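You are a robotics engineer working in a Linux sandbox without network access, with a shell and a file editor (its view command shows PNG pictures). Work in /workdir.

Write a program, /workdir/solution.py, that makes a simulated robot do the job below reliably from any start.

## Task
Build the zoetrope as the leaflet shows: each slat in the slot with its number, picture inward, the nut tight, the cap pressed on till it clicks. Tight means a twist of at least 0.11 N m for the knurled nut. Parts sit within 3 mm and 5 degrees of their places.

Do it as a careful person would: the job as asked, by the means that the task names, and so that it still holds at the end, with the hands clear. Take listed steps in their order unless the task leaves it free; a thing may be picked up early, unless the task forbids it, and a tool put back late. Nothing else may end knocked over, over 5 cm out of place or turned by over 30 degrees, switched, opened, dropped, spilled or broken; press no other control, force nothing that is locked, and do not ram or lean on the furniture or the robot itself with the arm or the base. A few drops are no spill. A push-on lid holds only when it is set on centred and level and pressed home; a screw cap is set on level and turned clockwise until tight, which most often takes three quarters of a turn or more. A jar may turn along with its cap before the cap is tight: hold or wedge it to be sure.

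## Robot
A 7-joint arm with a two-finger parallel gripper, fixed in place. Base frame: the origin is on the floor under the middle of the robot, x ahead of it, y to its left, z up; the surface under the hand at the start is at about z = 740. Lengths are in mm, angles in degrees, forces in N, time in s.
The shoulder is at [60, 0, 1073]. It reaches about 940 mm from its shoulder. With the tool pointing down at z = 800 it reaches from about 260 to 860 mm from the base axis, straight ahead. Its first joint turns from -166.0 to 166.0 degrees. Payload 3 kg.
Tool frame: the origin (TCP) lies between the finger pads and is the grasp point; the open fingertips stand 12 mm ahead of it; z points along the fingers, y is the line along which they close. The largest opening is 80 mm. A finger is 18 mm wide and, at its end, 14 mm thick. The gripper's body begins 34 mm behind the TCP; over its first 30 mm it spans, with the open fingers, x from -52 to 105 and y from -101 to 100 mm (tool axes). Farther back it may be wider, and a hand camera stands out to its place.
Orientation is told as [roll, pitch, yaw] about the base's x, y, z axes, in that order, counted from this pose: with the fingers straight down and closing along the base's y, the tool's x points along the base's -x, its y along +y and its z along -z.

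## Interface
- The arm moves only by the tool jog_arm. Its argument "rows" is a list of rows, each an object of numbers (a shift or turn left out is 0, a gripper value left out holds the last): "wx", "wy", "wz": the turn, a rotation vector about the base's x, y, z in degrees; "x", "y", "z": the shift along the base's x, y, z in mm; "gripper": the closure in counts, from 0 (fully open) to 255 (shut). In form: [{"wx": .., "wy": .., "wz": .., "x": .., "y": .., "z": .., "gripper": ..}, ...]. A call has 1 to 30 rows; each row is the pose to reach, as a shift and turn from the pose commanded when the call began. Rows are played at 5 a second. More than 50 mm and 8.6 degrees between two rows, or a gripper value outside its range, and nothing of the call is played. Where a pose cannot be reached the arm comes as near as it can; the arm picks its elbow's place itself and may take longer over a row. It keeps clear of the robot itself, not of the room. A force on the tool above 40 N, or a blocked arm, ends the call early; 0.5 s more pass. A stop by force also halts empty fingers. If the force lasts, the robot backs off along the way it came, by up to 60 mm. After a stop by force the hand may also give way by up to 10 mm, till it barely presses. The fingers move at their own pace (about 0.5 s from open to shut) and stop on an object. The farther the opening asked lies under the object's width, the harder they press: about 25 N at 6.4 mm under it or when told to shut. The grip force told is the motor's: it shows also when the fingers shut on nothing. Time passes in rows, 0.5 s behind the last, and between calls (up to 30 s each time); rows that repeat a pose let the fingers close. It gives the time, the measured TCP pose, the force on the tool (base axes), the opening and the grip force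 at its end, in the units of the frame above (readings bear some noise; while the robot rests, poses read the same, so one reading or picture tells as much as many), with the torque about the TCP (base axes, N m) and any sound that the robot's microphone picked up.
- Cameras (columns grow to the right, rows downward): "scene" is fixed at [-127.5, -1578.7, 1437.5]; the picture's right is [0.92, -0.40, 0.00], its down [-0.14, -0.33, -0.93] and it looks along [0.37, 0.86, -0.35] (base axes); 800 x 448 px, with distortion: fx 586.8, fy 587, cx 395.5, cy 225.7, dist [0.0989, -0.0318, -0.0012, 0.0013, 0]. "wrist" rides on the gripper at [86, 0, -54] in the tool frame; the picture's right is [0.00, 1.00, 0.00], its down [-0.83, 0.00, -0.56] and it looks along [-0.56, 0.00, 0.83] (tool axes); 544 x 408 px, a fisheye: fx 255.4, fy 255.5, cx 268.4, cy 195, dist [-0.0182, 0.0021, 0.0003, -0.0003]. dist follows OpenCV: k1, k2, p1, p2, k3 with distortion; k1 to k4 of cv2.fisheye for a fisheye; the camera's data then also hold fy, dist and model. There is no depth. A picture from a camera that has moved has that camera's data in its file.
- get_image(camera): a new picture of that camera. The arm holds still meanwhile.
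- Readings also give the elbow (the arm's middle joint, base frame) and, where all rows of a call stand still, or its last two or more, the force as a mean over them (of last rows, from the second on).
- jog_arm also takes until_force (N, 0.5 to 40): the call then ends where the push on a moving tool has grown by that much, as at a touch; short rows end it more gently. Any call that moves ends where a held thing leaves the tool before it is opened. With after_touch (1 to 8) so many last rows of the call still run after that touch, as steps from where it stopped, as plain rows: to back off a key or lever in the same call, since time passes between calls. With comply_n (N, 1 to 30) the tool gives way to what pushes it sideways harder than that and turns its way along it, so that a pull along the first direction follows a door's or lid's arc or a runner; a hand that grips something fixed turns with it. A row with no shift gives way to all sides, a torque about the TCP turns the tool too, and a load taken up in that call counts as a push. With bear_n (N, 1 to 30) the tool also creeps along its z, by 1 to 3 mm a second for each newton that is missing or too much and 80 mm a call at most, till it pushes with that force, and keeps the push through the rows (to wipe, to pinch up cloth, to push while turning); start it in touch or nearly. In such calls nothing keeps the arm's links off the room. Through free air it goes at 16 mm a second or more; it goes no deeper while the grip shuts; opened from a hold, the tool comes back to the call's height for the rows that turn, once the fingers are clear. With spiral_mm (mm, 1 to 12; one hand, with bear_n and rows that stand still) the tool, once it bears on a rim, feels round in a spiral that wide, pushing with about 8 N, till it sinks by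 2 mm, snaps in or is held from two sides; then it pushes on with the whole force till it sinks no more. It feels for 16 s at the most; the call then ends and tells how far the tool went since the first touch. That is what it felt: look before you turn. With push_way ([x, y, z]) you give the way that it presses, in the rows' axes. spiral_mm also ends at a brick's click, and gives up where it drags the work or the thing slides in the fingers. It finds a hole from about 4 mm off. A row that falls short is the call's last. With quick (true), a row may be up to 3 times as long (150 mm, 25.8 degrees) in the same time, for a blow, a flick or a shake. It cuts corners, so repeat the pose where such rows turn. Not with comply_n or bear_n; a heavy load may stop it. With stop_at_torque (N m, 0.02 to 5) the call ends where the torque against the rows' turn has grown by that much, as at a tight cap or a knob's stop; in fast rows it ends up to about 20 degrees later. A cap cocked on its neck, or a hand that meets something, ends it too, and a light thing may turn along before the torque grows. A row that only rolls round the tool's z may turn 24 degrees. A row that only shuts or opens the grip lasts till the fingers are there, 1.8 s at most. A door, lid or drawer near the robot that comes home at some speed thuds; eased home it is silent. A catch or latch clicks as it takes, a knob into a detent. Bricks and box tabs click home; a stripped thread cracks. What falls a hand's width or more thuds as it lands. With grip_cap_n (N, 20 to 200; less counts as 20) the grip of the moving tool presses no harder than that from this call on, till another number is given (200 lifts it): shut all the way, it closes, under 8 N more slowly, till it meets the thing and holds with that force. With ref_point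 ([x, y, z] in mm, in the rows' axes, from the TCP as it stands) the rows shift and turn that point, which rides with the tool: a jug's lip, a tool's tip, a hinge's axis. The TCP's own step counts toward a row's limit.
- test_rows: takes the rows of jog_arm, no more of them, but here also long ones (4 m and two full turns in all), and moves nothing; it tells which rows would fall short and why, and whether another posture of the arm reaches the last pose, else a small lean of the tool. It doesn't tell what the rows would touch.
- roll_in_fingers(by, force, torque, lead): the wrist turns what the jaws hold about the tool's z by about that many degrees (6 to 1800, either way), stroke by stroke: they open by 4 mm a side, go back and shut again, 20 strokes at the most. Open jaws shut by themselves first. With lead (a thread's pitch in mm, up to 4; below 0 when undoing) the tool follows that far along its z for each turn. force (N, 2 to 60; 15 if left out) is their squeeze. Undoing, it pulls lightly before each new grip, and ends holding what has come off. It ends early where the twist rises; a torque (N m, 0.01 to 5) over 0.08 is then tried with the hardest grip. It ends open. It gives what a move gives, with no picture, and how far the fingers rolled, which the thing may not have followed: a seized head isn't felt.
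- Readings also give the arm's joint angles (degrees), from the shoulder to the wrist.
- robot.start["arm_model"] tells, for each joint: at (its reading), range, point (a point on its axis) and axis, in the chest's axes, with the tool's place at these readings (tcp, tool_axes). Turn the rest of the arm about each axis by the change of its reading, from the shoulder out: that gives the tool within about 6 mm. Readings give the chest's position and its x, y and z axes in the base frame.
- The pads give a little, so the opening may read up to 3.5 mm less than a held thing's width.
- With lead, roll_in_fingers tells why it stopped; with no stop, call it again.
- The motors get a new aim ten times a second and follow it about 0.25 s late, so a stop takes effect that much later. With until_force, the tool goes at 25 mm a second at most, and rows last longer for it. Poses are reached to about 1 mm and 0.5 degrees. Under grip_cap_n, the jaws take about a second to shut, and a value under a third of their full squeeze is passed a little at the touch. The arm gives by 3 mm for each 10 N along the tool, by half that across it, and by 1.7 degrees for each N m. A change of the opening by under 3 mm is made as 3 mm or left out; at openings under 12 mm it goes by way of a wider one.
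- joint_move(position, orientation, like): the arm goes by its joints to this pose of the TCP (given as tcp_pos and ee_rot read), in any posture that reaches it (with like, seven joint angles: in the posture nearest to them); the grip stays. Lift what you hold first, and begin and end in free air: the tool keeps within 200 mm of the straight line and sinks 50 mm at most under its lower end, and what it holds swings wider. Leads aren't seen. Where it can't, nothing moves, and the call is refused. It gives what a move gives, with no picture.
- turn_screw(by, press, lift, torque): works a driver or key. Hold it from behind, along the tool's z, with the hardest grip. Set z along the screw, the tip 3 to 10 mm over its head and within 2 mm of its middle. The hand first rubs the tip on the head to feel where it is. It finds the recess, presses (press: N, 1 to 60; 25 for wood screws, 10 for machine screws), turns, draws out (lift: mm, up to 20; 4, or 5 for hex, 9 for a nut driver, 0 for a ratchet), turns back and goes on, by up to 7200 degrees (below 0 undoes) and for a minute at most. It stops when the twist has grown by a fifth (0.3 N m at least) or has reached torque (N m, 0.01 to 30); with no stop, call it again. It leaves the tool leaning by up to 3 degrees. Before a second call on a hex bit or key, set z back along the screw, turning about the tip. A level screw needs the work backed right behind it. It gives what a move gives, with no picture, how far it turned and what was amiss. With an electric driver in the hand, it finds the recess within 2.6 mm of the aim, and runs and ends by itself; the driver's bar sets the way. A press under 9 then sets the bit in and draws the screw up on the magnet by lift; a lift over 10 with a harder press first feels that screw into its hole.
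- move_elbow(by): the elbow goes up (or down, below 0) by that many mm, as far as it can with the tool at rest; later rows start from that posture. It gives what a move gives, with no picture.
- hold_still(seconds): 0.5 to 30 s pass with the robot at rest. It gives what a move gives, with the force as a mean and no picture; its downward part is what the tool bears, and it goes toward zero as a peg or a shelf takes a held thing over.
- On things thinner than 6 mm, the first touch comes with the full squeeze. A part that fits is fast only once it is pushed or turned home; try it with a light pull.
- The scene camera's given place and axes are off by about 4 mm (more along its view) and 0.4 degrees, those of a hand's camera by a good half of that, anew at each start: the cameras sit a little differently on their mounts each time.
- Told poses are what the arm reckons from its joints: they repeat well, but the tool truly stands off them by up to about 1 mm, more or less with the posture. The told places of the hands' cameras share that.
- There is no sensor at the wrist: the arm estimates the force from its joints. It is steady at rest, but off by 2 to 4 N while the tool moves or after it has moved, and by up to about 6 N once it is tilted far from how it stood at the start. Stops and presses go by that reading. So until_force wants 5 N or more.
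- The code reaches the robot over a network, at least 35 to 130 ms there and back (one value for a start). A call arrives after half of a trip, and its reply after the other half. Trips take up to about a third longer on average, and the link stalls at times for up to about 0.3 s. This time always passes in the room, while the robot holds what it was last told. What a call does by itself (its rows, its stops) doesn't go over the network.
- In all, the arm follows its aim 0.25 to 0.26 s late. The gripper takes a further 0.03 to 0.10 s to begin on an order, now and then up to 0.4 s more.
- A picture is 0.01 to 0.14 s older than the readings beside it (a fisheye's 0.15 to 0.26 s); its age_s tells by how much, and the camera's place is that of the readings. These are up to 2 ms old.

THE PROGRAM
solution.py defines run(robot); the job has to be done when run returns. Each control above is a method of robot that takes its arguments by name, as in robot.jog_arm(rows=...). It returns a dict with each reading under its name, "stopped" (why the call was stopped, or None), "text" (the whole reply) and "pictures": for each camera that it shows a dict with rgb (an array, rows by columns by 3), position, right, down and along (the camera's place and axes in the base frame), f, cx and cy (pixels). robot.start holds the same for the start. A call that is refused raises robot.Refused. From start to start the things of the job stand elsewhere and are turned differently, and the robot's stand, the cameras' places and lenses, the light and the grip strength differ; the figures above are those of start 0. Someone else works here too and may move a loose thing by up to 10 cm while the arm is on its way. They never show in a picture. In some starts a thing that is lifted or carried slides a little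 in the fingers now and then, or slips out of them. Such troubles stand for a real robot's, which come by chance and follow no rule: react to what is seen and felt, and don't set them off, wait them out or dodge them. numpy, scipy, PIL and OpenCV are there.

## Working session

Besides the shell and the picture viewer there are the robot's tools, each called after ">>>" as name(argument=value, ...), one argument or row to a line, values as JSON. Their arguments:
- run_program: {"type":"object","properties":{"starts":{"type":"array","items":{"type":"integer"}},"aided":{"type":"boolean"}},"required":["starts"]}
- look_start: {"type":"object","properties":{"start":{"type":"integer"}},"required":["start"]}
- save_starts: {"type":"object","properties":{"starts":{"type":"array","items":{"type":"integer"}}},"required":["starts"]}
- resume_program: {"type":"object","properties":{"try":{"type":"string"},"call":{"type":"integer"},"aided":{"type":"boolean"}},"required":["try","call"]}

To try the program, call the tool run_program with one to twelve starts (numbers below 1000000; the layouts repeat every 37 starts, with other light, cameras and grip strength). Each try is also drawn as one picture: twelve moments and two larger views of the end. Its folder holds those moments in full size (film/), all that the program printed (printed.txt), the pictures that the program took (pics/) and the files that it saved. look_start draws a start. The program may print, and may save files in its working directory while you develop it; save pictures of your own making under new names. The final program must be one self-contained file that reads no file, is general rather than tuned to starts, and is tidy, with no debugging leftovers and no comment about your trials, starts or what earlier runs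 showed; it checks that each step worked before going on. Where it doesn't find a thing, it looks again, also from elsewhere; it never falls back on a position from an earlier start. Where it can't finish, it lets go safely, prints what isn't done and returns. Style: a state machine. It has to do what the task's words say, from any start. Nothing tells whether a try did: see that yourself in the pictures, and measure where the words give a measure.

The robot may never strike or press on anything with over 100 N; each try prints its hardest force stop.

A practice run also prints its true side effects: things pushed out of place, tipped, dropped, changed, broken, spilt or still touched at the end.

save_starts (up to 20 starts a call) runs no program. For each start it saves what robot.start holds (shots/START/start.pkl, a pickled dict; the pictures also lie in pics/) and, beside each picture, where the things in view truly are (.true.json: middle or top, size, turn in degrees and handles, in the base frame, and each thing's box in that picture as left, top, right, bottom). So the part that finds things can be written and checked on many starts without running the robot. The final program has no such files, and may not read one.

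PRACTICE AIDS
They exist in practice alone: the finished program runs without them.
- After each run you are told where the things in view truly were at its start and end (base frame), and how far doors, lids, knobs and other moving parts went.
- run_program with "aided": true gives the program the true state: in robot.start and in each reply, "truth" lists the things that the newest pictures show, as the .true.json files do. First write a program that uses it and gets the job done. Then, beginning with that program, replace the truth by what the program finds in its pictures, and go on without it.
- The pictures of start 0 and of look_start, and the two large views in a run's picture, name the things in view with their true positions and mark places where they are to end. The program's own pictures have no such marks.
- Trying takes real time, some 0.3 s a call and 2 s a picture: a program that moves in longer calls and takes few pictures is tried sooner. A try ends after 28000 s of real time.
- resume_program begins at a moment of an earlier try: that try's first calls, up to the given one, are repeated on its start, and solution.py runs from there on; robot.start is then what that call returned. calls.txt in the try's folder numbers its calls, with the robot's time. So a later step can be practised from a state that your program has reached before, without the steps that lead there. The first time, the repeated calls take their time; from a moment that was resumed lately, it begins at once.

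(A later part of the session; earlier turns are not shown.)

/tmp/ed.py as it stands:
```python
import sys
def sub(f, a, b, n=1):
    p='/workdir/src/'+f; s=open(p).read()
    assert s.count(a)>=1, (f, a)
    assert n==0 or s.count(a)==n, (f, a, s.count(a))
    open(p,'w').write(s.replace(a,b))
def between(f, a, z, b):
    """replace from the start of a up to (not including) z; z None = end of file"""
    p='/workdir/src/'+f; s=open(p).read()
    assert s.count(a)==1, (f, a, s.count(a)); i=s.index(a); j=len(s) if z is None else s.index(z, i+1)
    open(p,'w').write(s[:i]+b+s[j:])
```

View /workdir/tmp/a.png

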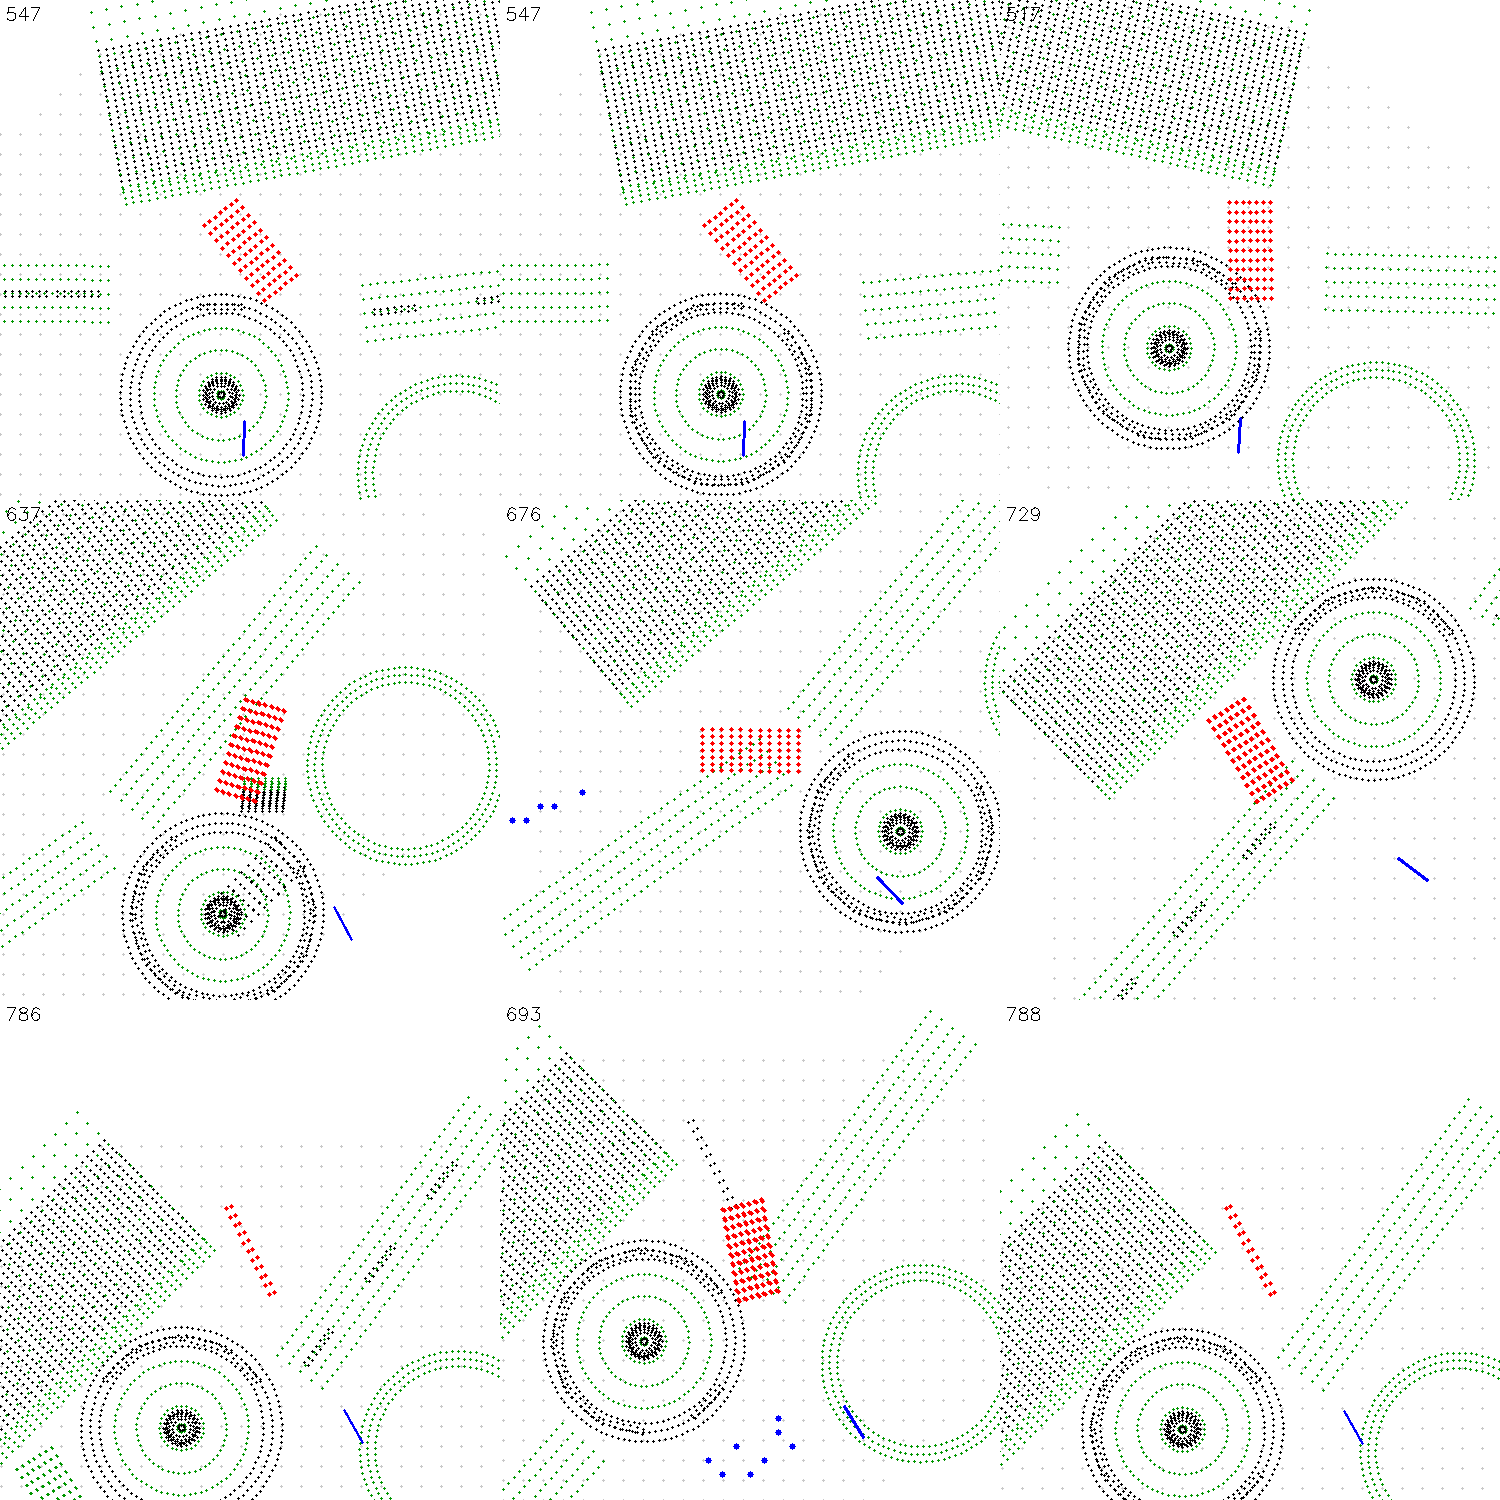

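```bash
cd /workdir && wc -l src/* && cat dev/ed.py
```

```text
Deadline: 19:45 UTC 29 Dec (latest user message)
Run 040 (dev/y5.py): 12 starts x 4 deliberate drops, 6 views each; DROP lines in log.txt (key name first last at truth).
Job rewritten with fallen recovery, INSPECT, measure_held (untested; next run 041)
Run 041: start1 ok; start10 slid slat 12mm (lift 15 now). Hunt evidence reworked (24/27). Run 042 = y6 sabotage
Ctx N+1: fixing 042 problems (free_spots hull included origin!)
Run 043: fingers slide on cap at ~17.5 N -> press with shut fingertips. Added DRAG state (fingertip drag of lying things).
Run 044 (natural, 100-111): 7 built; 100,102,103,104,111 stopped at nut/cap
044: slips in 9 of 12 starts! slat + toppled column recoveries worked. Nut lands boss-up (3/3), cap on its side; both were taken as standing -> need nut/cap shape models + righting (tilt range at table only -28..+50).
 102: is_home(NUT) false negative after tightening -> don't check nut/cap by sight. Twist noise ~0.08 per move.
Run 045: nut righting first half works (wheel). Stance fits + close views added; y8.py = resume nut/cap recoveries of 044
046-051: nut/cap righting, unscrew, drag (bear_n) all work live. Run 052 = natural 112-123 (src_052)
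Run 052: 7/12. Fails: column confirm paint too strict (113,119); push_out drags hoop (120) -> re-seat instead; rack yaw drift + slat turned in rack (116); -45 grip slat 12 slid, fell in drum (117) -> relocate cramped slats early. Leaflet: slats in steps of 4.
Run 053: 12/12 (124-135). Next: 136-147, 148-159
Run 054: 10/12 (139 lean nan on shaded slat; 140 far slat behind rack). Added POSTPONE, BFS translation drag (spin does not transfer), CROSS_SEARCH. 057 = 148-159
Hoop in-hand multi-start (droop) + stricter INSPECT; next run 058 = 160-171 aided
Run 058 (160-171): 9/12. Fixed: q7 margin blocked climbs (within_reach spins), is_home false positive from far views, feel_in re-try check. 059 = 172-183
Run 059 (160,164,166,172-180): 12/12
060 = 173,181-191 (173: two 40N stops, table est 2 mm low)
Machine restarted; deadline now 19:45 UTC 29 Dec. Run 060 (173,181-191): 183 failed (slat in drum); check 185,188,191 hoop
After restart: src intact; logs 056-060 lost; sm.sh recreated. 061 = 183,185,188,191,192-199 aided
Run 061 (183,185,188,191-199): 12/12; hoop missing in truth list = only visibility
Added MAKE_ROOM (in_the_way, in_drum); dev/y12.py = drops over the drum; run 062
Run 062 (y12): 17 drops over drum: 3 flat in trough, 7 propped on rim (r 46-54, z 823), 4 beside foot; nearly none recovered; hunt poor in a full drum
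Ctx N+2 (09:25): adding disk occlusion to Hunt
063 (resume 062/193, 28 min): just_found loop (make it a set); horizontal-tool seat gave 43/51 N
Fixed just_found set, from_above seats, leaves_handy strict; 064 = natural 200-211 aided (finals: use starts >=1000)
064: 9/12: 206 (edge-grip seat fell -> grip loop), 209 (nut out of reach, L24), 210 (out of reach loop at nut, near foot)
Ctx N+3 (11:00): nut unwind, lose before close, measure_held after edge grips; 067 = 206,210,212-221 aided
067 12/12. Nut is ~octagon: wring False = cam phase; use release difference. 210: measured grip 59deg > from_above limit -> set-down loop
069 = y6 sabotage 222-233 (new wring, from_above .42)
069 (4 forced drops each, 67 min): 5/12. measure_held biased 3-8 deg (made 222 miss); caps lost x2; slat beside drum no drag (222,224)
   201 src/10_head.py
   360 src/15_kit.py
    78 src/20_view.py
   176 src/30_arm.py
    80 src/40_calib.py
   107 src/50_edges.py
   161 src/60_spot.py
   139 src/65_hunt.py
   149 src/70_bench.py
   125 src/75_pilot.py
   340 src/78_scout.py
   228 src/80_plan.py
   128 src/85_hand.py
   517 src/90_job.py
  2789 total
import sys
def sub(f, a, b, n=1):
    p='/workdir/src/'+f.replace('.py','')+'.py'; s=open(p).read()
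    assert s.count(a)>=1, (f, a)
    assert n==0 or s.count(a)==n, (f, a, s.count(a))
    open(p,'w').write(s.replace(a,b))
def between(f, a, z, b):
    """replace from the start of a up to (not including) z; z None = end of file"""
    p='/workdir/src/'+f.replace('.py','')+'.py'; s=open(p).read()
    assert s.count(a)==1, (f, a, s.count(a)); i=s.index(a); j=len(s) if z is None else s.index(z, i+1)
    open(p,'w').write(s[:i]+b+s[j:])
```

```bash
cd /workdir && cat src/80_plan*
```

```text
# ---------------------------------------------------------------- thinking ahead

YAWS = np.arange(0, 360, 15.0)


def from_above(grip):
    return grip.axes[2, 2] < -0.42 and abs(grip.axes[2, 1]) < 0.48


class Planner:
    """Works out where to take hold and where to put things, on the bench as it is or as it will be."""

    def __init__(self, arm, bench):
        self.arm, self.bench, self.pilot = arm, bench, Pilot(arm, bench)

    def on(self, bench):
        return Planner(self.arm, bench)

    def best(self, grips, without, rises, **demands):
        """The best of some grips, with a small liking for those that turn the hand least."""
        grips = [grip.dearer(angle_between(self.arm.aim.axes, grip.axes) / 60) for grip in grips if from_above(grip)]
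        return self.pilot.choose(grips, without, rises, **demands)

    def grip(self, thing, grips=None, **demands):
        """The best grip on a thing where it is; fingers that shut along a slope are disliked."""
        pose = self.bench.pose(thing)
        ground = max(self.bench.table, pose.world(thing.points)[:, 2].min())
        grips = [pose.carry(grip).over(ground) for grip in (thing.grips if grips is None else grips)]
        return self.best([grip.dearer(400 * abs(grip.axes[2, 1])) for grip in grips], (thing,), (0, thing.rise),
                         **demands)

    def true_grip(self, thing, **demands):
        return self.grip(thing, [grip for grip in thing.grips if grip.true], **demands)

    def is_handy(self, thing):
        """Whether there will be a good grip on a thing when its turn has come; a slat may be taken before that."""
        return self.on(self.bench.before(SLATS[0] if thing in SLATS else thing)).true_grip(thing, least=7) is not None

    def gets_cramped(self, slat):
        """Whether a slat had better go to another slot of a rack now, before the drum's wall grows up beside it."""
        later = self.on(self.bench.before(slat)).true_grip(slat, least=7)
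        if later and later.cost < 50:
            return False
        grip = self.suited_grip(slat, (grip for grip in slat.grips if grip.true), self.free_slot)
        return grip is not None and (later is None or grip.cost < later.cost - 25)

    def fits_home(self, slat, grip):
        """Whether it is a slat's turn, and it can go into its slot with this grip as the drum stands."""
        at_home = self.bench.home(slat).carry(grip)
        return slat is self.bench.next and bool(self.best([at_home], (slat,), (0, 25)))

    def suited_grip(self, slat, grips, suits):
        """The best of some grips on a slat that passes a test, to which it is told in the slat's frame."""
        pose = self.bench.pose(slat)
        return self.grip(slat, grips, accept=lambda grip: suits(slat, pose.relate(grip)))

    def direct_grip(self, slat):
        return self.suited_grip(slat, (grip for grip in slat.grips if grip.true), self.fits_home)

    def passing_grip(self, slat):
        """A grip with which a slat can be stood in some slot."""
        return self.suited_grip(slat, filter(from_above, slat.grips), self.free_slot)

    def easy_slats(self, facings):
        """For each facing of the drum, how many of the next slats could go in without turning it."""
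        bench, counts = self.bench, np.zeros(len(facings), int)
        for count, slat in enumerate(slat for slat in bench.left if slat in SLATS and bench.knows(slat)):
            sides = ([grip for grip in slat.grips if grip.true and side * grip.axes[0, 1] > 0] for side in (1, -1))
            grips = [bench.pose(slat).relate(grip) for grip in map(partial(self.grip, slat), sides) if grip]
            for i in np.flatnonzero(counts == count):
                slots = [upright(bench.home(DISK).place, facings[i] + by).carry(HOMES[slat][1]) for by in (-5, 5)]
                counts[i] += any(self.pilot.reaches(slot.carry(grip) for slot in slots)
                                 for grip in grips or slat.straight)
        return counts

    def walled_in(self, facing):
        """How many slats would have no straight grip once the first three stand in a drum that faces this way."""
        bench = self.bench.before(SLATS[3]).imagined(DISK, upright(self.bench.place(FOOT), facing))
        return sum(not self.on(bench).grip(slat, slat.straight, least=7) for slat in SLATS[3:])

    def over_spindle(self, part, grip):
        """The tool's pose that holds a part over the spindle's tip.

        The disk is turned to suit its slats, and the nut so that the wrist has room to run it down.
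        """
        tip = self.bench.pose(FOOT).world((Foot.SPINDLE + 14) * UP)
        grips = [replace(upright(tip, yaw).carry(grip), cost=0) for yaw in YAWS]
        if part is DISK:
            costs = 8 * (12 - self.easy_slats(YAWS)) + [50 * self.walled_in(facing) for facing in YAWS]
        else:
            liked = self.arm.chain.azimuth(tip) + (315 if part is NUT else 225)
            costs = [abs(wrap(grip.facing - liked)) / 10 for grip in grips]
        return self.best(map(Grip.dearer, grips, costs), (FOOT, *STACK), (0, -65 if part.slides else -20))

    def free_spot(self, thing, grip):
        """The tool's pose that puts a thing on the bench where there will be a good grip on it.

        It is held as it rests, or else tipped so little, or so little above the bench, that it settles that way.
        """
        bench = self.bench
        space = bench.clearances() - np.abs(thing.points - thing.middle).max()
        costs = np.linalg.norm(bench.free_spots - self.arm.aim.place, axis=1) + 20 * np.clip(60 - space, 0, None)

        def is_roomy(spot):
            return self.on(bench.before(thing).imagined(thing, upright(spot))).grip(thing, thing.straight, least=14)

        def leaves_handy(most, down):
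            later = thing in SLATS and self.on(bench.imagined(thing, grip.holding(down))).passing_grip(thing)
            return thing not in SLATS or (later and later.cost < most)

        spots = [bench.free_spots[i] for i in np.argsort(costs) if space[i] > 15]
        spots = list(islice(filter(is_roomy, spots[::3]), 12))
        ways = product((85, 200), range(len(thing.rests)), thing.tips, (0, 4))
        for most, order, tip, gap in sorted(ways, key=lambda way: (way[0], 4.5 * way[1] + abs(way[2]) + way[3])):
            way = thing.lying(gap * UP, turn(thing.rests[order]) @ turn(tip * grip.axes[:, 1])).carry(grip)
            if not from_above(way) or way.place[2] < 2 + box_depth(HAND, way.axes):
                continue
            for spot in spots:
                downs = (upright(spot, yaw).carry(replace(way, cost=0)) for yaw in YAWS)
                down = self.best(downs, (), (0, 45), least=2, accept=partial(leaves_handy, most))
                if down:
                    return down
        return None

    def free_slot(self, slat, grip):
        """The holder and the slot for a slat held with this grip: its own, or one that it can be taken from again."""
        bench = self.bench
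        if self.fits_home(slat, grip):
            return HOMES[slat]
        for holder in (DISK, *RACKS) if slat is bench.next else RACKS:
            for slot in bench.free_slots(holder):
                pose = bench.pose(holder).carry(slot)
                if (self.best([pose.carry(grip)], (slat,), (0, 40), least=7)
                        and self.on(bench.imagined(slat, pose).before(slat)).grip(slat, slat.straight, least=7)):
                    return holder, slot
        return None

    def drum_turn(self, turns):
        """The first of these turns that can be made by a slat in the drum, with that slat and its grip."""
        drum = self.bench.pose(DISK)
        for by, slat in product(turns, self.bench.slats_in(DISK)[::-1]):
            arc = [drum.spun(angle) for angle in np.linspace(0, by, int(abs(by) / 10) + 2)]
            grip = self.grip(slat, slat.straight,
                             accept=lambda grip: self.pilot.reaches(pose.carry(drum.relate(grip)) for pose in arc))
            if grip:
                return by, slat, grip
        return None

    def in_the_way(self, thing):
        """The few slats that have to leave the drum before a thing can be gripped; none if that does not help."""
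        pose = self.bench.pose(thing)
        bench = self.bench.imagined(thing, pose)
        seated = sorted(bench.slats_in(DISK), key=lambda slat: -apart(bench.place(slat), pose.world(thing.middle)))
        bench.away.update(seated)
        if not self.on(bench).grip(thing):
            return []
        for slat in seated:
            bench.away.remove(slat)
            if not self.on(bench).grip(thing):
                bench.away.add(slat)
        return [slat for slat in seated[::-1] if slat in bench.away]

    def slides(self, thing):
        """The ways, as rows of shifts, along which a thing can slide to where it can be gripped; the shortest first."""
        bench, pose = self.bench, self.bench.pose(thing)
        points, solids = pose.world(thing.points), bench.solids((thing,))
        low, inside = cKDTree(solids[solids[:, 2] < bench.table + 30, :2]), cKDTree(bench.free_spots[:, :2])

        def crowding(shift):
            return np.maximum(10 - low.query((points + shift)[:, :2])[0], 0).sum()

        def outside(shift):
            return inside.query((pose.world(thing.middle) + shift)[:2])[0]

        grips = [grip for grip in thing.grips if from_above(pose.carry(grip))]
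        ways, reached, farthest = [[0 * UP]], {(0, 0, 0)}, outside(0) + 20
        for way in ways:
            moved, crowded = self.on(bench.imagined(thing, pose.shifted(way[-1]))), crowding(way[-1])
            if len(way) > 2 and not crowded and moved.grip(thing, grips[::len(grips) // 100 + 1], least=14):
                yield way
            for shift in way[-1] + lattice([0, 14, -14], [0, 14, -14], 0) * (len(way) < 18):
                if tuple(shift) not in reached and crowding(shift) <= crowded and outside(shift) < farthest:
                    reached.add(tuple(shift))
                    ways.append([*way, shift])

    def drag(self, thing):
        """The way of the shut fingers that press on a thing and slide it, as a whole or its first half for now."""
        pose = self.bench.pose(thing)
        points = pose.world(thing.points)
        tops = (at(spot, points[np.hypot(*(points - spot).T[:2]) < 15, 2].max())
                for spot in pose.world(thing.middle * [[1], [0.4], [1.6]]))
        pokes = (Grip.poke(top, yaw, lean).dearer(apart(top, pose.world(thing.middle)))
                 for top, yaw, lean in product(tops, YAWS, (0, 15, -15, 30, -30, 45)))
        pokes = [poke for poke in pokes if self.pilot.choose([poke], (thing,), (0, 30))]
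        ways = list(islice(self.slides(thing), 0, 24, 3)) if pokes else []
        for way in ways + [way[:len(way) // 2 + 1] for way in ways]:
            poke = self.best(pokes, (thing,), (0,), accept=lambda poke: all(
                self.pilot.choose([poke.shifted(shift)], (thing,)) for shift in way[::-1]))
            if poke:
                return [poke.shifted(shift) for shift in way]
        return None

    def rack_shift(self, thing, dragged):
        """A short drag of a rack that makes a thing handy, with the slat and the grip to drag it by."""
        bench = self.bench
        racks = [rack for rack in RACKS if apart(bench.place(rack), bench.place(thing)) < 290]
        for length, rack, direction in product((16, 24, 32, 42), racks, range(0, 360, 30)):
            by, slats = length * heading(direction) - dragged[rack], bench.slats_in(rack)
            after = self.on(bench.imagined(rack, bench.pose(rack).shifted(by)))
            if not (self.has_way(rack, by) and (after.is_handy(thing) if thing in SLATS else after.grip(thing, least=6))
                    and all(map(after.is_handy, slats))):
                continue
            for slat in sorted(slats, key=lambda slat: apart(bench.place(slat), bench.place(rack))):
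                grip = self.grip(slat, slat.straight, least=7,
                                 accept=lambda grip: after.pilot.choose([grip.shifted(by)], (slat,), (0, 45)))
                if grip:
                    return by, slat, grip
        return None

    def has_way(self, rack, by):
        """Whether a rack with its slats can slide so far without meeting anything, now or later."""
        bench, load = self.bench, (rack, *self.bench.slats_in(rack))
        others = cKDTree(np.r_[bench.solids(load), bench.before(HOOP).solids(load)])
        points = np.concatenate([bench.pose(thing).world(thing.points) for thing in load])
        gaps = [others.query(points + share * by)[0].min() for share in (0, 0.33, 0.67, 1)]
        return min(gaps) > min(gaps[0] - 1, 6)
```

```bash
cd /workdir && cat src/90_job.py
```

```text
# ---------------------------------------------------------------- the job

class State(Enum):
    SURVEY = auto()
    CHOOSE = auto()
    FETCH = auto()
    SET_DOWN = auto()
    SHIFT_RACK = auto()
    MAKE_ROOM = auto()
    DRAG = auto()
    THREAD = auto()
    TIGHTEN = auto()
    UNSCREW = auto()
    PRESS = auto()
    SEAT_SLAT = auto()
    TURN_DRUM = auto()
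    STRAIGHTEN = auto()
    SEAT_HOOP = auto()
    INSPECT = auto()
    RECOVER = auto()
    SEARCH = auto()
    POSTPONE = auto()
    GIVE_UP = auto()
    DONE = auto()


class Job:
    """The state machine: each state is the method of its name, which returns the next state."""
    PATIENCE, ROUNDS = 80, 20

    def __init__(self, robot):
        self.arm, self.bench = Arm(robot), Bench()
        self.pilot, self.planner = Pilot(self.arm, self.bench), Planner(self.arm, self.bench)
        self.scout, self.hand = Scout(self.arm, self.bench, self.pilot), Hand(self.arm, self.bench, self.pilot)
        self.thing = None
        self.lost_at = None
        self.trouble = "it takes too many steps"
        self.slats_upright = False
        self.asides = {}
        self.counts = Counter()
        self.dragged = {rack: np.zeros(3) for rack in RACKS}

    def run(self, state=State.SURVEY):
        while state is not State.DONE:
            if self.count("steps", self.bench.next) > self.PATIENCE:
                state = State.GIVE_UP
            state = self.step(state)

    def step(self, state):
        try:
            return getattr(self, state.name.lower())()
        except Lost as trouble:
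            self.trouble, self.thing, self.lost_at = trouble, trouble.thing, None
            return State.SEARCH
        except Setback as trouble:
            self.trouble = trouble
            return State.RECOVER
        except GiveUp as trouble:
            self.trouble = trouble
            return State.POSTPONE

    def count(self, *key):
        """How often this has come up, this time included."""
        self.counts[key] += 1
        return self.counts[key]

    def survey(self):
        self.scout.survey(17 * (self.count("survey") % 3 - 1))
        return State.CHOOSE

    def choose(self):
        """Goes on with the next thing, or first sees to one that the drum would be in the way of."""
        bench, self.thing = self.bench, self.hand.thing or self.bench.next
        if not len(bench.free_spots):
            return State.SURVEY
        if self.hand.thing:
            return self.placing()
        if self.thing is None:
            return State.INSPECT
        if self.thing is CAP and bench.knows(CAP) and bench.holder(CAP):
            return State.PRESS
        if self.thing is HOOP and not self.slats_upright and bench.knows(HOOP) and not bench.lies_askew(HOOP):
            return State.STRAIGHTEN
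        return self.look_ahead() or State.FETCH

    def look_ahead(self):
        """The state that sees to a later thing which is out of place or would get hard to take, if there is one."""
        bench, planner = self.bench, self.planner
        ahead = SLATS[self.thing.number:] if self.thing in SLATS else (COLLAR, NUT, CAP) if self.thing is DISK else ()
        for later in ahead:
            if not bench.knows(later) or later in (*bench.done, *bench.postponed) or self.counts["ahead", later] > 2:
                continue
            if later in STACK:
                state = not planner.is_handy(later) and State.FETCH
            elif self.thing is SLATS[0]:
                state = not planner.is_handy(later) and State.SHIFT_RACK
            else:
                state = (bench.lies_askew(later) or planner.gets_cramped(later)) and State.FETCH
            if state:
                self.thing = later
                self.count("ahead", later)
                return state
        return None

    def placing(self):
        """The state that puts down what is held."""
        if self.thing in SLATS:
            return State.SEAT_SLAT
        if self.thing is not self.bench.next or not self.hand.grip.true:
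            return State.SET_DOWN
        if self.thing is HOOP:
            return State.SEAT_HOOP if self.slats_upright else State.SET_DOWN
        return State.THREAD

    # Taking things up and putting them aside

    def fetch(self):
        bench, planner, thing = self.bench, self.planner, self.thing
        if not bench.knows(thing) or (bench.lies_askew(thing) and thing not in self.scout.just_found):
            raise Lost(thing)
        grip = planner.direct_grip(thing) if thing in SLATS else planner.grip(thing)
        if grip is None and thing in SLATS:
            can_turn = thing is bench.next and bench.slats_in(DISK) and not bench.lies_askew(thing)
            if can_turn and planner.true_grip(thing) and self.count("turn", thing) < 3:
                return State.TURN_DRUM
            grip = planner.passing_grip(thing) or planner.grip(thing)
        if grip is None:
            return State.MAKE_ROOM if bench.lies_askew(thing) else State.SHIFT_RACK
        if thing in SLATS and not grip.true:
            self.scout.check_spindle(*self.scout.look_over(bench.place(DISK), 230, (90,)))
        pose, grip = self.look_before_taking(thing, grip)
        if pose is None:
            return State.FETCH
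        self.scout.just_found.clear()
        if bench.holder(thing) is FOOT:
            self.hand.take(thing, pose, grip)
            return State.TIGHTEN if self.count("tighten") % 3 else State.UNSCREW
        self.hand.take(thing, pose, replace(grip, true=False) if thing in STACK and pose.tilt > 1 else grip)
        self.hand.draw_out()
        return self.placing()

    def look_before_taking(self, thing, grip):
        """Measures a thing from close by and hovers over the grip; tells its pose and the grip, unless it has moved."""
        arm, bench, scout = self.arm, self.bench, self.scout
        planned, holder = bench.pose(thing), bench.holder(thing)
        if holder in RACKS:
            pose = scout.check_slat(thing, scout.face_slat(thing, grip))
        else:
            self.pilot.travel(grip.backed(min(thing.rise, 80)))
            if holder:
                scout.check_spindle(arm.look())
            elif not bench.lies_askew(thing):
                scout.check(thing, arm.look())
            pose = bench.pose(thing)
        if apart(bench.place(thing), planned.place) > 5 or angle_between(pose.axes, planned.axes) > 4:
            return None, None
        grip = pose.carry(planned.relate(grip))
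        if holder in RACKS:
            self.pilot.travel(grip.backed(30))
        return pose, grip

    def set_down(self):
        """Puts what is held on the bench, where it can be taken with a better grip."""
        arm, bench, hand, thing = self.arm, self.bench, self.hand, self.thing
        down = self.planner.free_spot(thing, hand.grip)
        if down is None:
            raise GiveUp(f"there is no free place for the {thing.name}")
        self.pilot.travel(down.backed(30))
        hand.check_hold()
        arm.feel(down.backed(0.5), 8, step=4)
        pose = hand.pose
        hand.release(hand.grip.width + 5, 24, rows=6)
        hand.release(down.opening, 21, rows=1)
        stands = thing not in SLATS and min(pose.tilt, 180 if thing in (NUT, CAP) else 180 - pose.tilt) < 40
        standing = upright(at(pose.world(thing.middle), bench.table), pose.facing * (thing is DISK))
        bench.enter(thing, standing if stands else pose)
        return State.CHOOSE

    def make_room(self):
        """Has a slat taken out of the drum for now, if that lets the hand get at a fallen thing."""
        in_the_way = self.planner.in_the_way(self.thing) if self.bench.in_drum(self.thing) else []
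        if not in_the_way:
            return State.DRAG
        self.thing = in_the_way[0]
        return State.FETCH

    def drag(self):
        """Slides a thing under the fingertips out of a place where it cannot be gripped."""
        arm, bench, thing = self.arm, self.bench, self.thing
        way = None if bench.holder(thing) else self.planner.drag(thing)
        if way is None:
            raise GiveUp(f"there is no way to take hold of the {thing.name}")
        self.pilot.travel(way[0].raised(25))
        self.scout.just_found.clear()
        if arm.feel(way[0].raised(-8), 7):
            for step in way[1:]:
                arm.wipe(step, 8)
            bench.enter(thing, way[-1].carry(way[0].relate(bench.pose(thing))))
        arm.lift(25, step=8)
        return State.CHOOSE

    def shift_rack(self):
        """Drags a rack a little by one of its slats, to make room for the hand."""
        arm, bench = self.arm, self.bench
        shift = self.planner.rack_shift(self.thing, self.dragged)
        if shift is None:
            self.counts["ahead", self.thing] = 3
            return State.DRAG if self.thing is bench.next else State.CHOOSE
        by, slat, grip = shift
        rack = bench.holder(slat)
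        pose, grip = self.look_before_taking(slat, grip)
        if pose:
            self.hand.close_on(grip)
            arm.feel(grip.shifted(by), 18, step=2.5)
            moved = at(arm.tool.place - grip.place, 0)
            self.dragged[rack] += moved
            bench.enter(rack, bench.pose(rack).shifted(0.93 * moved))
            self.hand.release(9, 30, rows=5)
        return State.CHOOSE

    # The parts on the spindle

    def thread(self):
        arm, bench, hand, part = self.arm, self.bench, self.hand, self.thing
        hover = self.planner.over_spindle(part, hand.grip)
        if hover is None:
            return State.SET_DOWN
        self.pilot.travel(hover)
        view = arm.look()
        hand.check_hold()
        if part is not DISK:
            self.scout.check_spindle(view)
        tip = upright(bench.pose(FOOT).world(Foot.SPINDLE * UP), hand.pose.facing)
        if apart(tip.place, hand.pose.place) > 6:
            return State.THREAD
        arm.heard = ""
        if part is CAP:
            hand.feel_in(tip, 12, 5, 8, HOLE_SEARCH)
            hand.release(2 * CAP.radius + 14, 30)
            bench.put(CAP, FOOT, HOMES[CAP][1].raised(1))
            return State.PRESS
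        if part is NUT:
            hand.feel_in(tip, 24, 9, 8, HOLE_SEARCH)
            return State.TIGHTEN
        hand.feel_in(tip, 14, 9, 10, HOLE_SEARCH)
        shoulder = upright(at(hand.pose.place, bench.table + Foot.SHOULDER), tip.facing)
        depth = min(shoulder.place[2] - bench.home(part).place[2] - 1.5, hand.grip.place[2] + 7)
        hand.feel_in(shoulder, depth, depth / 2, 10, SHOULDER_SEARCH)
        return self.leave_on_spindle()

    def leave_on_spindle(self):
        """Lets go of the part and draws the hand clear; a loose one has to show at its place."""
        arm, bench, part = self.arm, self.bench, self.thing
        bench.mount(part)
        if part is DISK:
            bench.enter(DISK, upright(bench.place(DISK), self.hand.pose.facing))
        self.hand.release(2 * part.radius + 14, bench.table + Foot.SPINDLE + 45 - arm.aim.place[2], step=15)
        view = arm.look()
        with suppress(Lost):
            self.scout.check_spindle(view)
        if part.slides and not self.scout.is_home(part, [view]):
            bench.lose(part)
            raise Lost(part)
        return State.CHOOSE

    def tighten(self):
        """Runs the nut down, and then feels that it takes well over the twist that counts as tight."""
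        arm, bench = self.arm, self.bench
        highest = bench.home(NUT).place[2] + NUT.grip + 6
        self.pilot.load = None
        self.hand.unwind(-135)
        for _ in range(5):
            stopped = arm.call("roll_in_fingers", by=720, force=15, torque=0.16, lead=1.0)["stopped"]
            self.hand.unwind(-135)
            arm.line(Pose(at(bench.place(FOOT), min(arm.aim.place[2], highest)), tool_axes(arm.aim.facing + 180)),
                     step=3)
            if stopped and "no room" not in stopped:
                break
        arm.fingers(0)
        if abs(arm.gap - 2 * NUT.radius) > 5:
            raise Setback("the nut is not on the spindle")
        bench.put(NUT, FOOT, upright((arm.aim.place[2] - NUT.grip - bench.table) * UP))
        if not self.hand.wring(0.17):
            raise Setback("the nut is not tight")
        return self.leave_on_spindle()

    def unscrew(self):
        """Takes off a nut that does not get tight, to look at it on the bench."""
        arm = self.arm
        load, self.pilot.load = self.pilot.load, None
        for _ in range(4):
            self.hand.unwind(45)
            if arm.call("roll_in_fingers", by=-720, force=25, lead=-1.0)["stopped"]:
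                break
        arm.fingers(0)
        if arm.feel(arm.aim.raised(24), 10):
            raise Setback("the nut does not come off")
        self.pilot.load = load
        return State.SET_DOWN

    def press(self):
        """Presses on the cap with the shut fingers, a little harder with each step, till it clicks."""
        arm, top = self.arm, self.bench.home(CAP).world(CAP.height * UP)
        poke = self.planner.best((Grip.poke(top, yaw) for yaw in YAWS), (FOOT, *STACK), (0, 20))
        if poke is None:
            raise GiveUp("the cap is out of reach")
        self.pilot.travel(poke.raised(20))
        self.scout.check_spindle(arm.look())
        poke = replace(poke, place=at(self.bench.place(FOOT), poke.place[2]))
        arm.line(poke.raised(12), rest=1)
        if not arm.feel(poke.raised(-4), 8):
            raise Lost(CAP)
        step = min(1.5 * self.count("press"), 4.5)
        for _ in range(int(24 / step)):
            if arm.heard_click or not arm.play(arm.rows_to(arm.aim.raised(-step), rest=2)):
                break
        arm.line(poke.raised(5), step=8)
        if not arm.heard_click:
            raise Setback("the cap does not click")
        return self.leave_on_spindle()

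    # The slats

    def seat_slat(self):
        """Stands the slat that is held in its slot or, with a grip that does not fit there, in another for now."""
        arm, bench, hand, slat = self.arm, self.bench, self.hand, self.thing
        stand = self.planner.free_slot(slat, hand.grip)
        if stand and not hand.grip.true:
            self.scout.measure_held(0, least=3.5)
            stand = self.planner.free_slot(slat, hand.grip)
        if stand is None:
            return State.SET_DOWN
        holder, slot = stand
        depth, true_grip = holder.RIM - holder.FLOOR, hand.grip.true
        for high in (True, False):
            over = bench.pose(holder).carry(slot).raised(depth + 16).carry(hand.grip)
            self.pilot.travel(high and self.pilot.aloft(over) or over)
            view = arm.look()
            hand.check_hold()
            with nullcontext() if high else suppress(Lost):
                if holder is DISK and true_grip:
                    self.scout.check_spindle(view)
        mouth = bench.pose(holder).carry(slot).raised(depth)
        smooth = hand.feel_in(mouth, depth - 3, 4, 7, SLOT_SEARCH if true_grip else CROSS_SEARCH)
        if not arm.reply["stopped"]:
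            arm.lift(-2.5, step=1, rest=3)
        hand.release_slat()
        bench.put(slat, holder, slot)
        self.slats_upright = False
        if not (smooth and true_grip):
            self.measure_leans()
        return State.CHOOSE

    def turn_drum(self):
        """Turns the drum so that the next slots come within reach."""
        turns = np.array([by for by in range(-165, 166, 15) if by])
        gains = self.planner.easy_slats(self.bench.pose(DISK).facing + turns) - abs(turns) / 200
        self.turn_by([turns[i] for i in np.argsort(-gains) if gains[i] > 0])
        return State.CHOOSE

    def turn_by(self, turns):
        """Makes the first of these turns that it can, by a slat that stands in the drum."""
        arm, bench = self.arm, self.bench
        way = self.planner.drum_turn(turns)
        if way is None:
            raise Setback("the drum cannot be turned as it has to be")
        by, slat, grip = way
        pose, grip = self.look_before_taking(slat, grip)
        if pose:
            drum = bench.pose(DISK)
            self.hand.close_on(grip)
            angles = np.r_[np.linspace(0, by, int(abs(by) / 3) + 2), by, by]
            arm.follow([drum.spun(angle).carry(drum.relate(grip)) for angle in angles])
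            bench.enter(DISK, drum.spun(by))
            self.hand.release(8.5, 50, rows=8, step=6)
            self.scout.check_spindle(arm.look())

    def measure_leans(self):
        """How far each seated slat leans outward, and the views that tell it; one that is amiss is looked for."""
        bench = self.bench
        views = self.scout.look_over(bench.place(DISK), 260, (-90, 90), aside=0)
        if not self.scout.find(DISK, views, bench.place(DISK), 20):
            raise Lost(DISK)
        homes = {slat: bench.home(slat) for slat in bench.done if slat in SLATS}
        if not all(abs(slat_lean(views, home)) < 6 for home in homes.values()):
            views += self.scout.look_over(bench.place(DISK), 260, (0, 180), aside=0)
        leans = {slat: slat_lean(views, home) for slat, home in homes.items()}
        for slat, lean in leans.items():
            if not abs(lean) < 6 and self.count("unseen", slat) < 3:
                bench.lose(slat)
                raise Lost(slat)
        return leans, views

    def straighten(self):
        """Pinches the tops of slats that lean, since the hoop only goes over upright ones.

        Where a pinch has left a slat leaning, the next one is set a little to the other side.
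        """
        leans, _ = self.measure_leans()
        fussy = self.count("straighten") < self.ROUNDS
        crooked = [slat for slat, lean in leans.items() if lean > 2 or (fussy and lean < -2)]
        for slat in crooked:
            aside = np.clip(self.asides[slat] + 0.5 * np.sign(leans[slat]), -1.5, 1.5) if slat in self.asides else 0
            pose = self.bench.pose(slat).carry(upright(aside * FRONT))
            grip = self.planner.best(map(pose.carry, slat.pinches), (slat,), (0, 30))
            if grip is None:
                self.turn_by((90, -90, 60, -60))
                break
            self.pilot.travel(grip.backed(25))
            self.arm.line(grip, step=10, rest=1)
            self.hand.release(grip.width, 12, rows=8, step=4)
            self.asides[slat] = aside
        self.slats_upright = not crooked
        return State.CHOOSE

    # The hoop

    def seat_hoop(self):
        arm, bench, hand = self.arm, self.bench, self.hand
        away = at(hand.pose.place - bench.place(DISK), 0)
        if hand.pose.place[2] < bench.place(DISK)[2]:
            hand.bring(hand.pose.shifted(unit(away) * max(0, 215 - np.linalg.norm(away))), step=8)
        grips = (upright(bench.home(HOOP).place + 24 * UP, yaw).carry(hand.grip) for yaw in YAWS)
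        hover = self.planner.best((replace(grip, cost=abs(apart(grip.place, arm.chain.shoulder) - 540) / 20)
                                   for grip in grips), SLATS, (0, -24))
        if hover is None:
            return State.SET_DOWN
        self.pilot.travel(hover)
        for gap in (19, 15):
            view = arm.look()
            hand.check_hold()
            self.scout.check_drum(view)
            self.scout.measure_hoop(view)
            hand.bring(upright(bench.home(HOOP).place + gap * UP, hand.pose.facing), step=3, swing=1, rest=2)
        arm.lift(2 - gap, step=1.5, rest=2)
        hand.release(24, 40, rows=5)
        bench.mount(HOOP)
        return State.CHOOSE

    def inspect(self):
        """Sees that the hoop sits at its place over upright slats; if not, it has to come off again.

        The first few times, it asks for a good margin.
        """
        leans, views = self.measure_leans()
        bench, home = self.bench, self.bench.home(HOOP)
        most_off, most_lean = (1.8, 2.2) if self.count("inspect") < 4 else (2.7, 2.9)
        fit = fit_outline(views, HOOP.outline, home.raised(2), TILTING, 7)
        seated = fit.share() > 0.4 and np.linalg.norm(fit.pose.place - home.place) < most_off and fit.pose.tilt < 1.6
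        crooked = [slat.name for slat, lean in leans.items() if abs(lean) > most_lean]
        if not seated or (crooked and self.counts["straighten",] < self.ROUNDS):
            self.slats_upright = False
            bench.lose(HOOP)
            raise Lost(HOOP)
        if crooked:
            print("Built, but these still lean:", ", ".join(crooked))
        return State.DONE

    # When something has gone wrong

    def recover(self):
        """Backs off after a setback.

        What is still held is tried again, and then set down for a new grip; what has left the fingers is looked for.
        """
        arm, hand = self.arm, self.hand
        arm.settle(1.5)
        holds, self.lost_at = hand.holds(), arm.tool.place
        self.scout.just_found.clear()
        if not holds:
            arm.fingers(arm.gap + 14)
        if abs(arm.joints[2]) > 20:
            with suppress(Setback):
                arm.call("move_elbow", by=100)
        if arm.aim.place[2] < self.pilot.clear_height(arm.aim):
            arm.play(arm.rows_to(arm.aim.backed(24), step=8))
        if holds:
            self.thing, tries = hand.thing, self.count("held", hand.thing)
            if tries % (4 if hand.thing in SLATS else 2) == 0:
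                return State.SET_DOWN
            if hand.thing in SLATS and hand.grip.true:
                self.scout.measure_held(90 * (tries % 4 - 1))
        elif hand.thing:
            self.thing, self.pilot.load = hand.thing, None
            return State.SEARCH
        return State.CHOOSE

    def search(self):
        self.scout.search(self.thing, self.lost_at)
        return State.CHOOSE

    def postpone(self):
        """Leaves a slat that cannot be had till the others are out of its way."""
        bench = self.bench
        if self.thing not in SLATS or self.hand.thing:
            return State.GIVE_UP
        bench.postponed.add(self.thing)
        return State.GIVE_UP if bench.next in (*bench.postponed, HOOP) else State.CHOOSE

    def give_up(self):
        """Puts down what is held, draws the hand clear, and tells what is left."""
        arm, bench, hand = self.arm, self.bench, self.hand
        with suppress(Setback, GiveUp):
            if hand.holds():
                self.thing = hand.thing
                self.set_down()
        with suppress(Setback):
            if hand.holds():
                arm.feel(arm.aim.raised(bench.table - arm.aim.place[2]), 8, step=4)
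            hand.release(arm.gap + 14, max(0, bench.table + 260 - arm.aim.place[2]))
        left = [thing.name for thing in bench.left] or ["the last check"]
        print(f"Stopped, as {self.trouble}. Not done:", ", ".join(left))
        return State.DONE


def run(robot):
    Job(robot).run()
```

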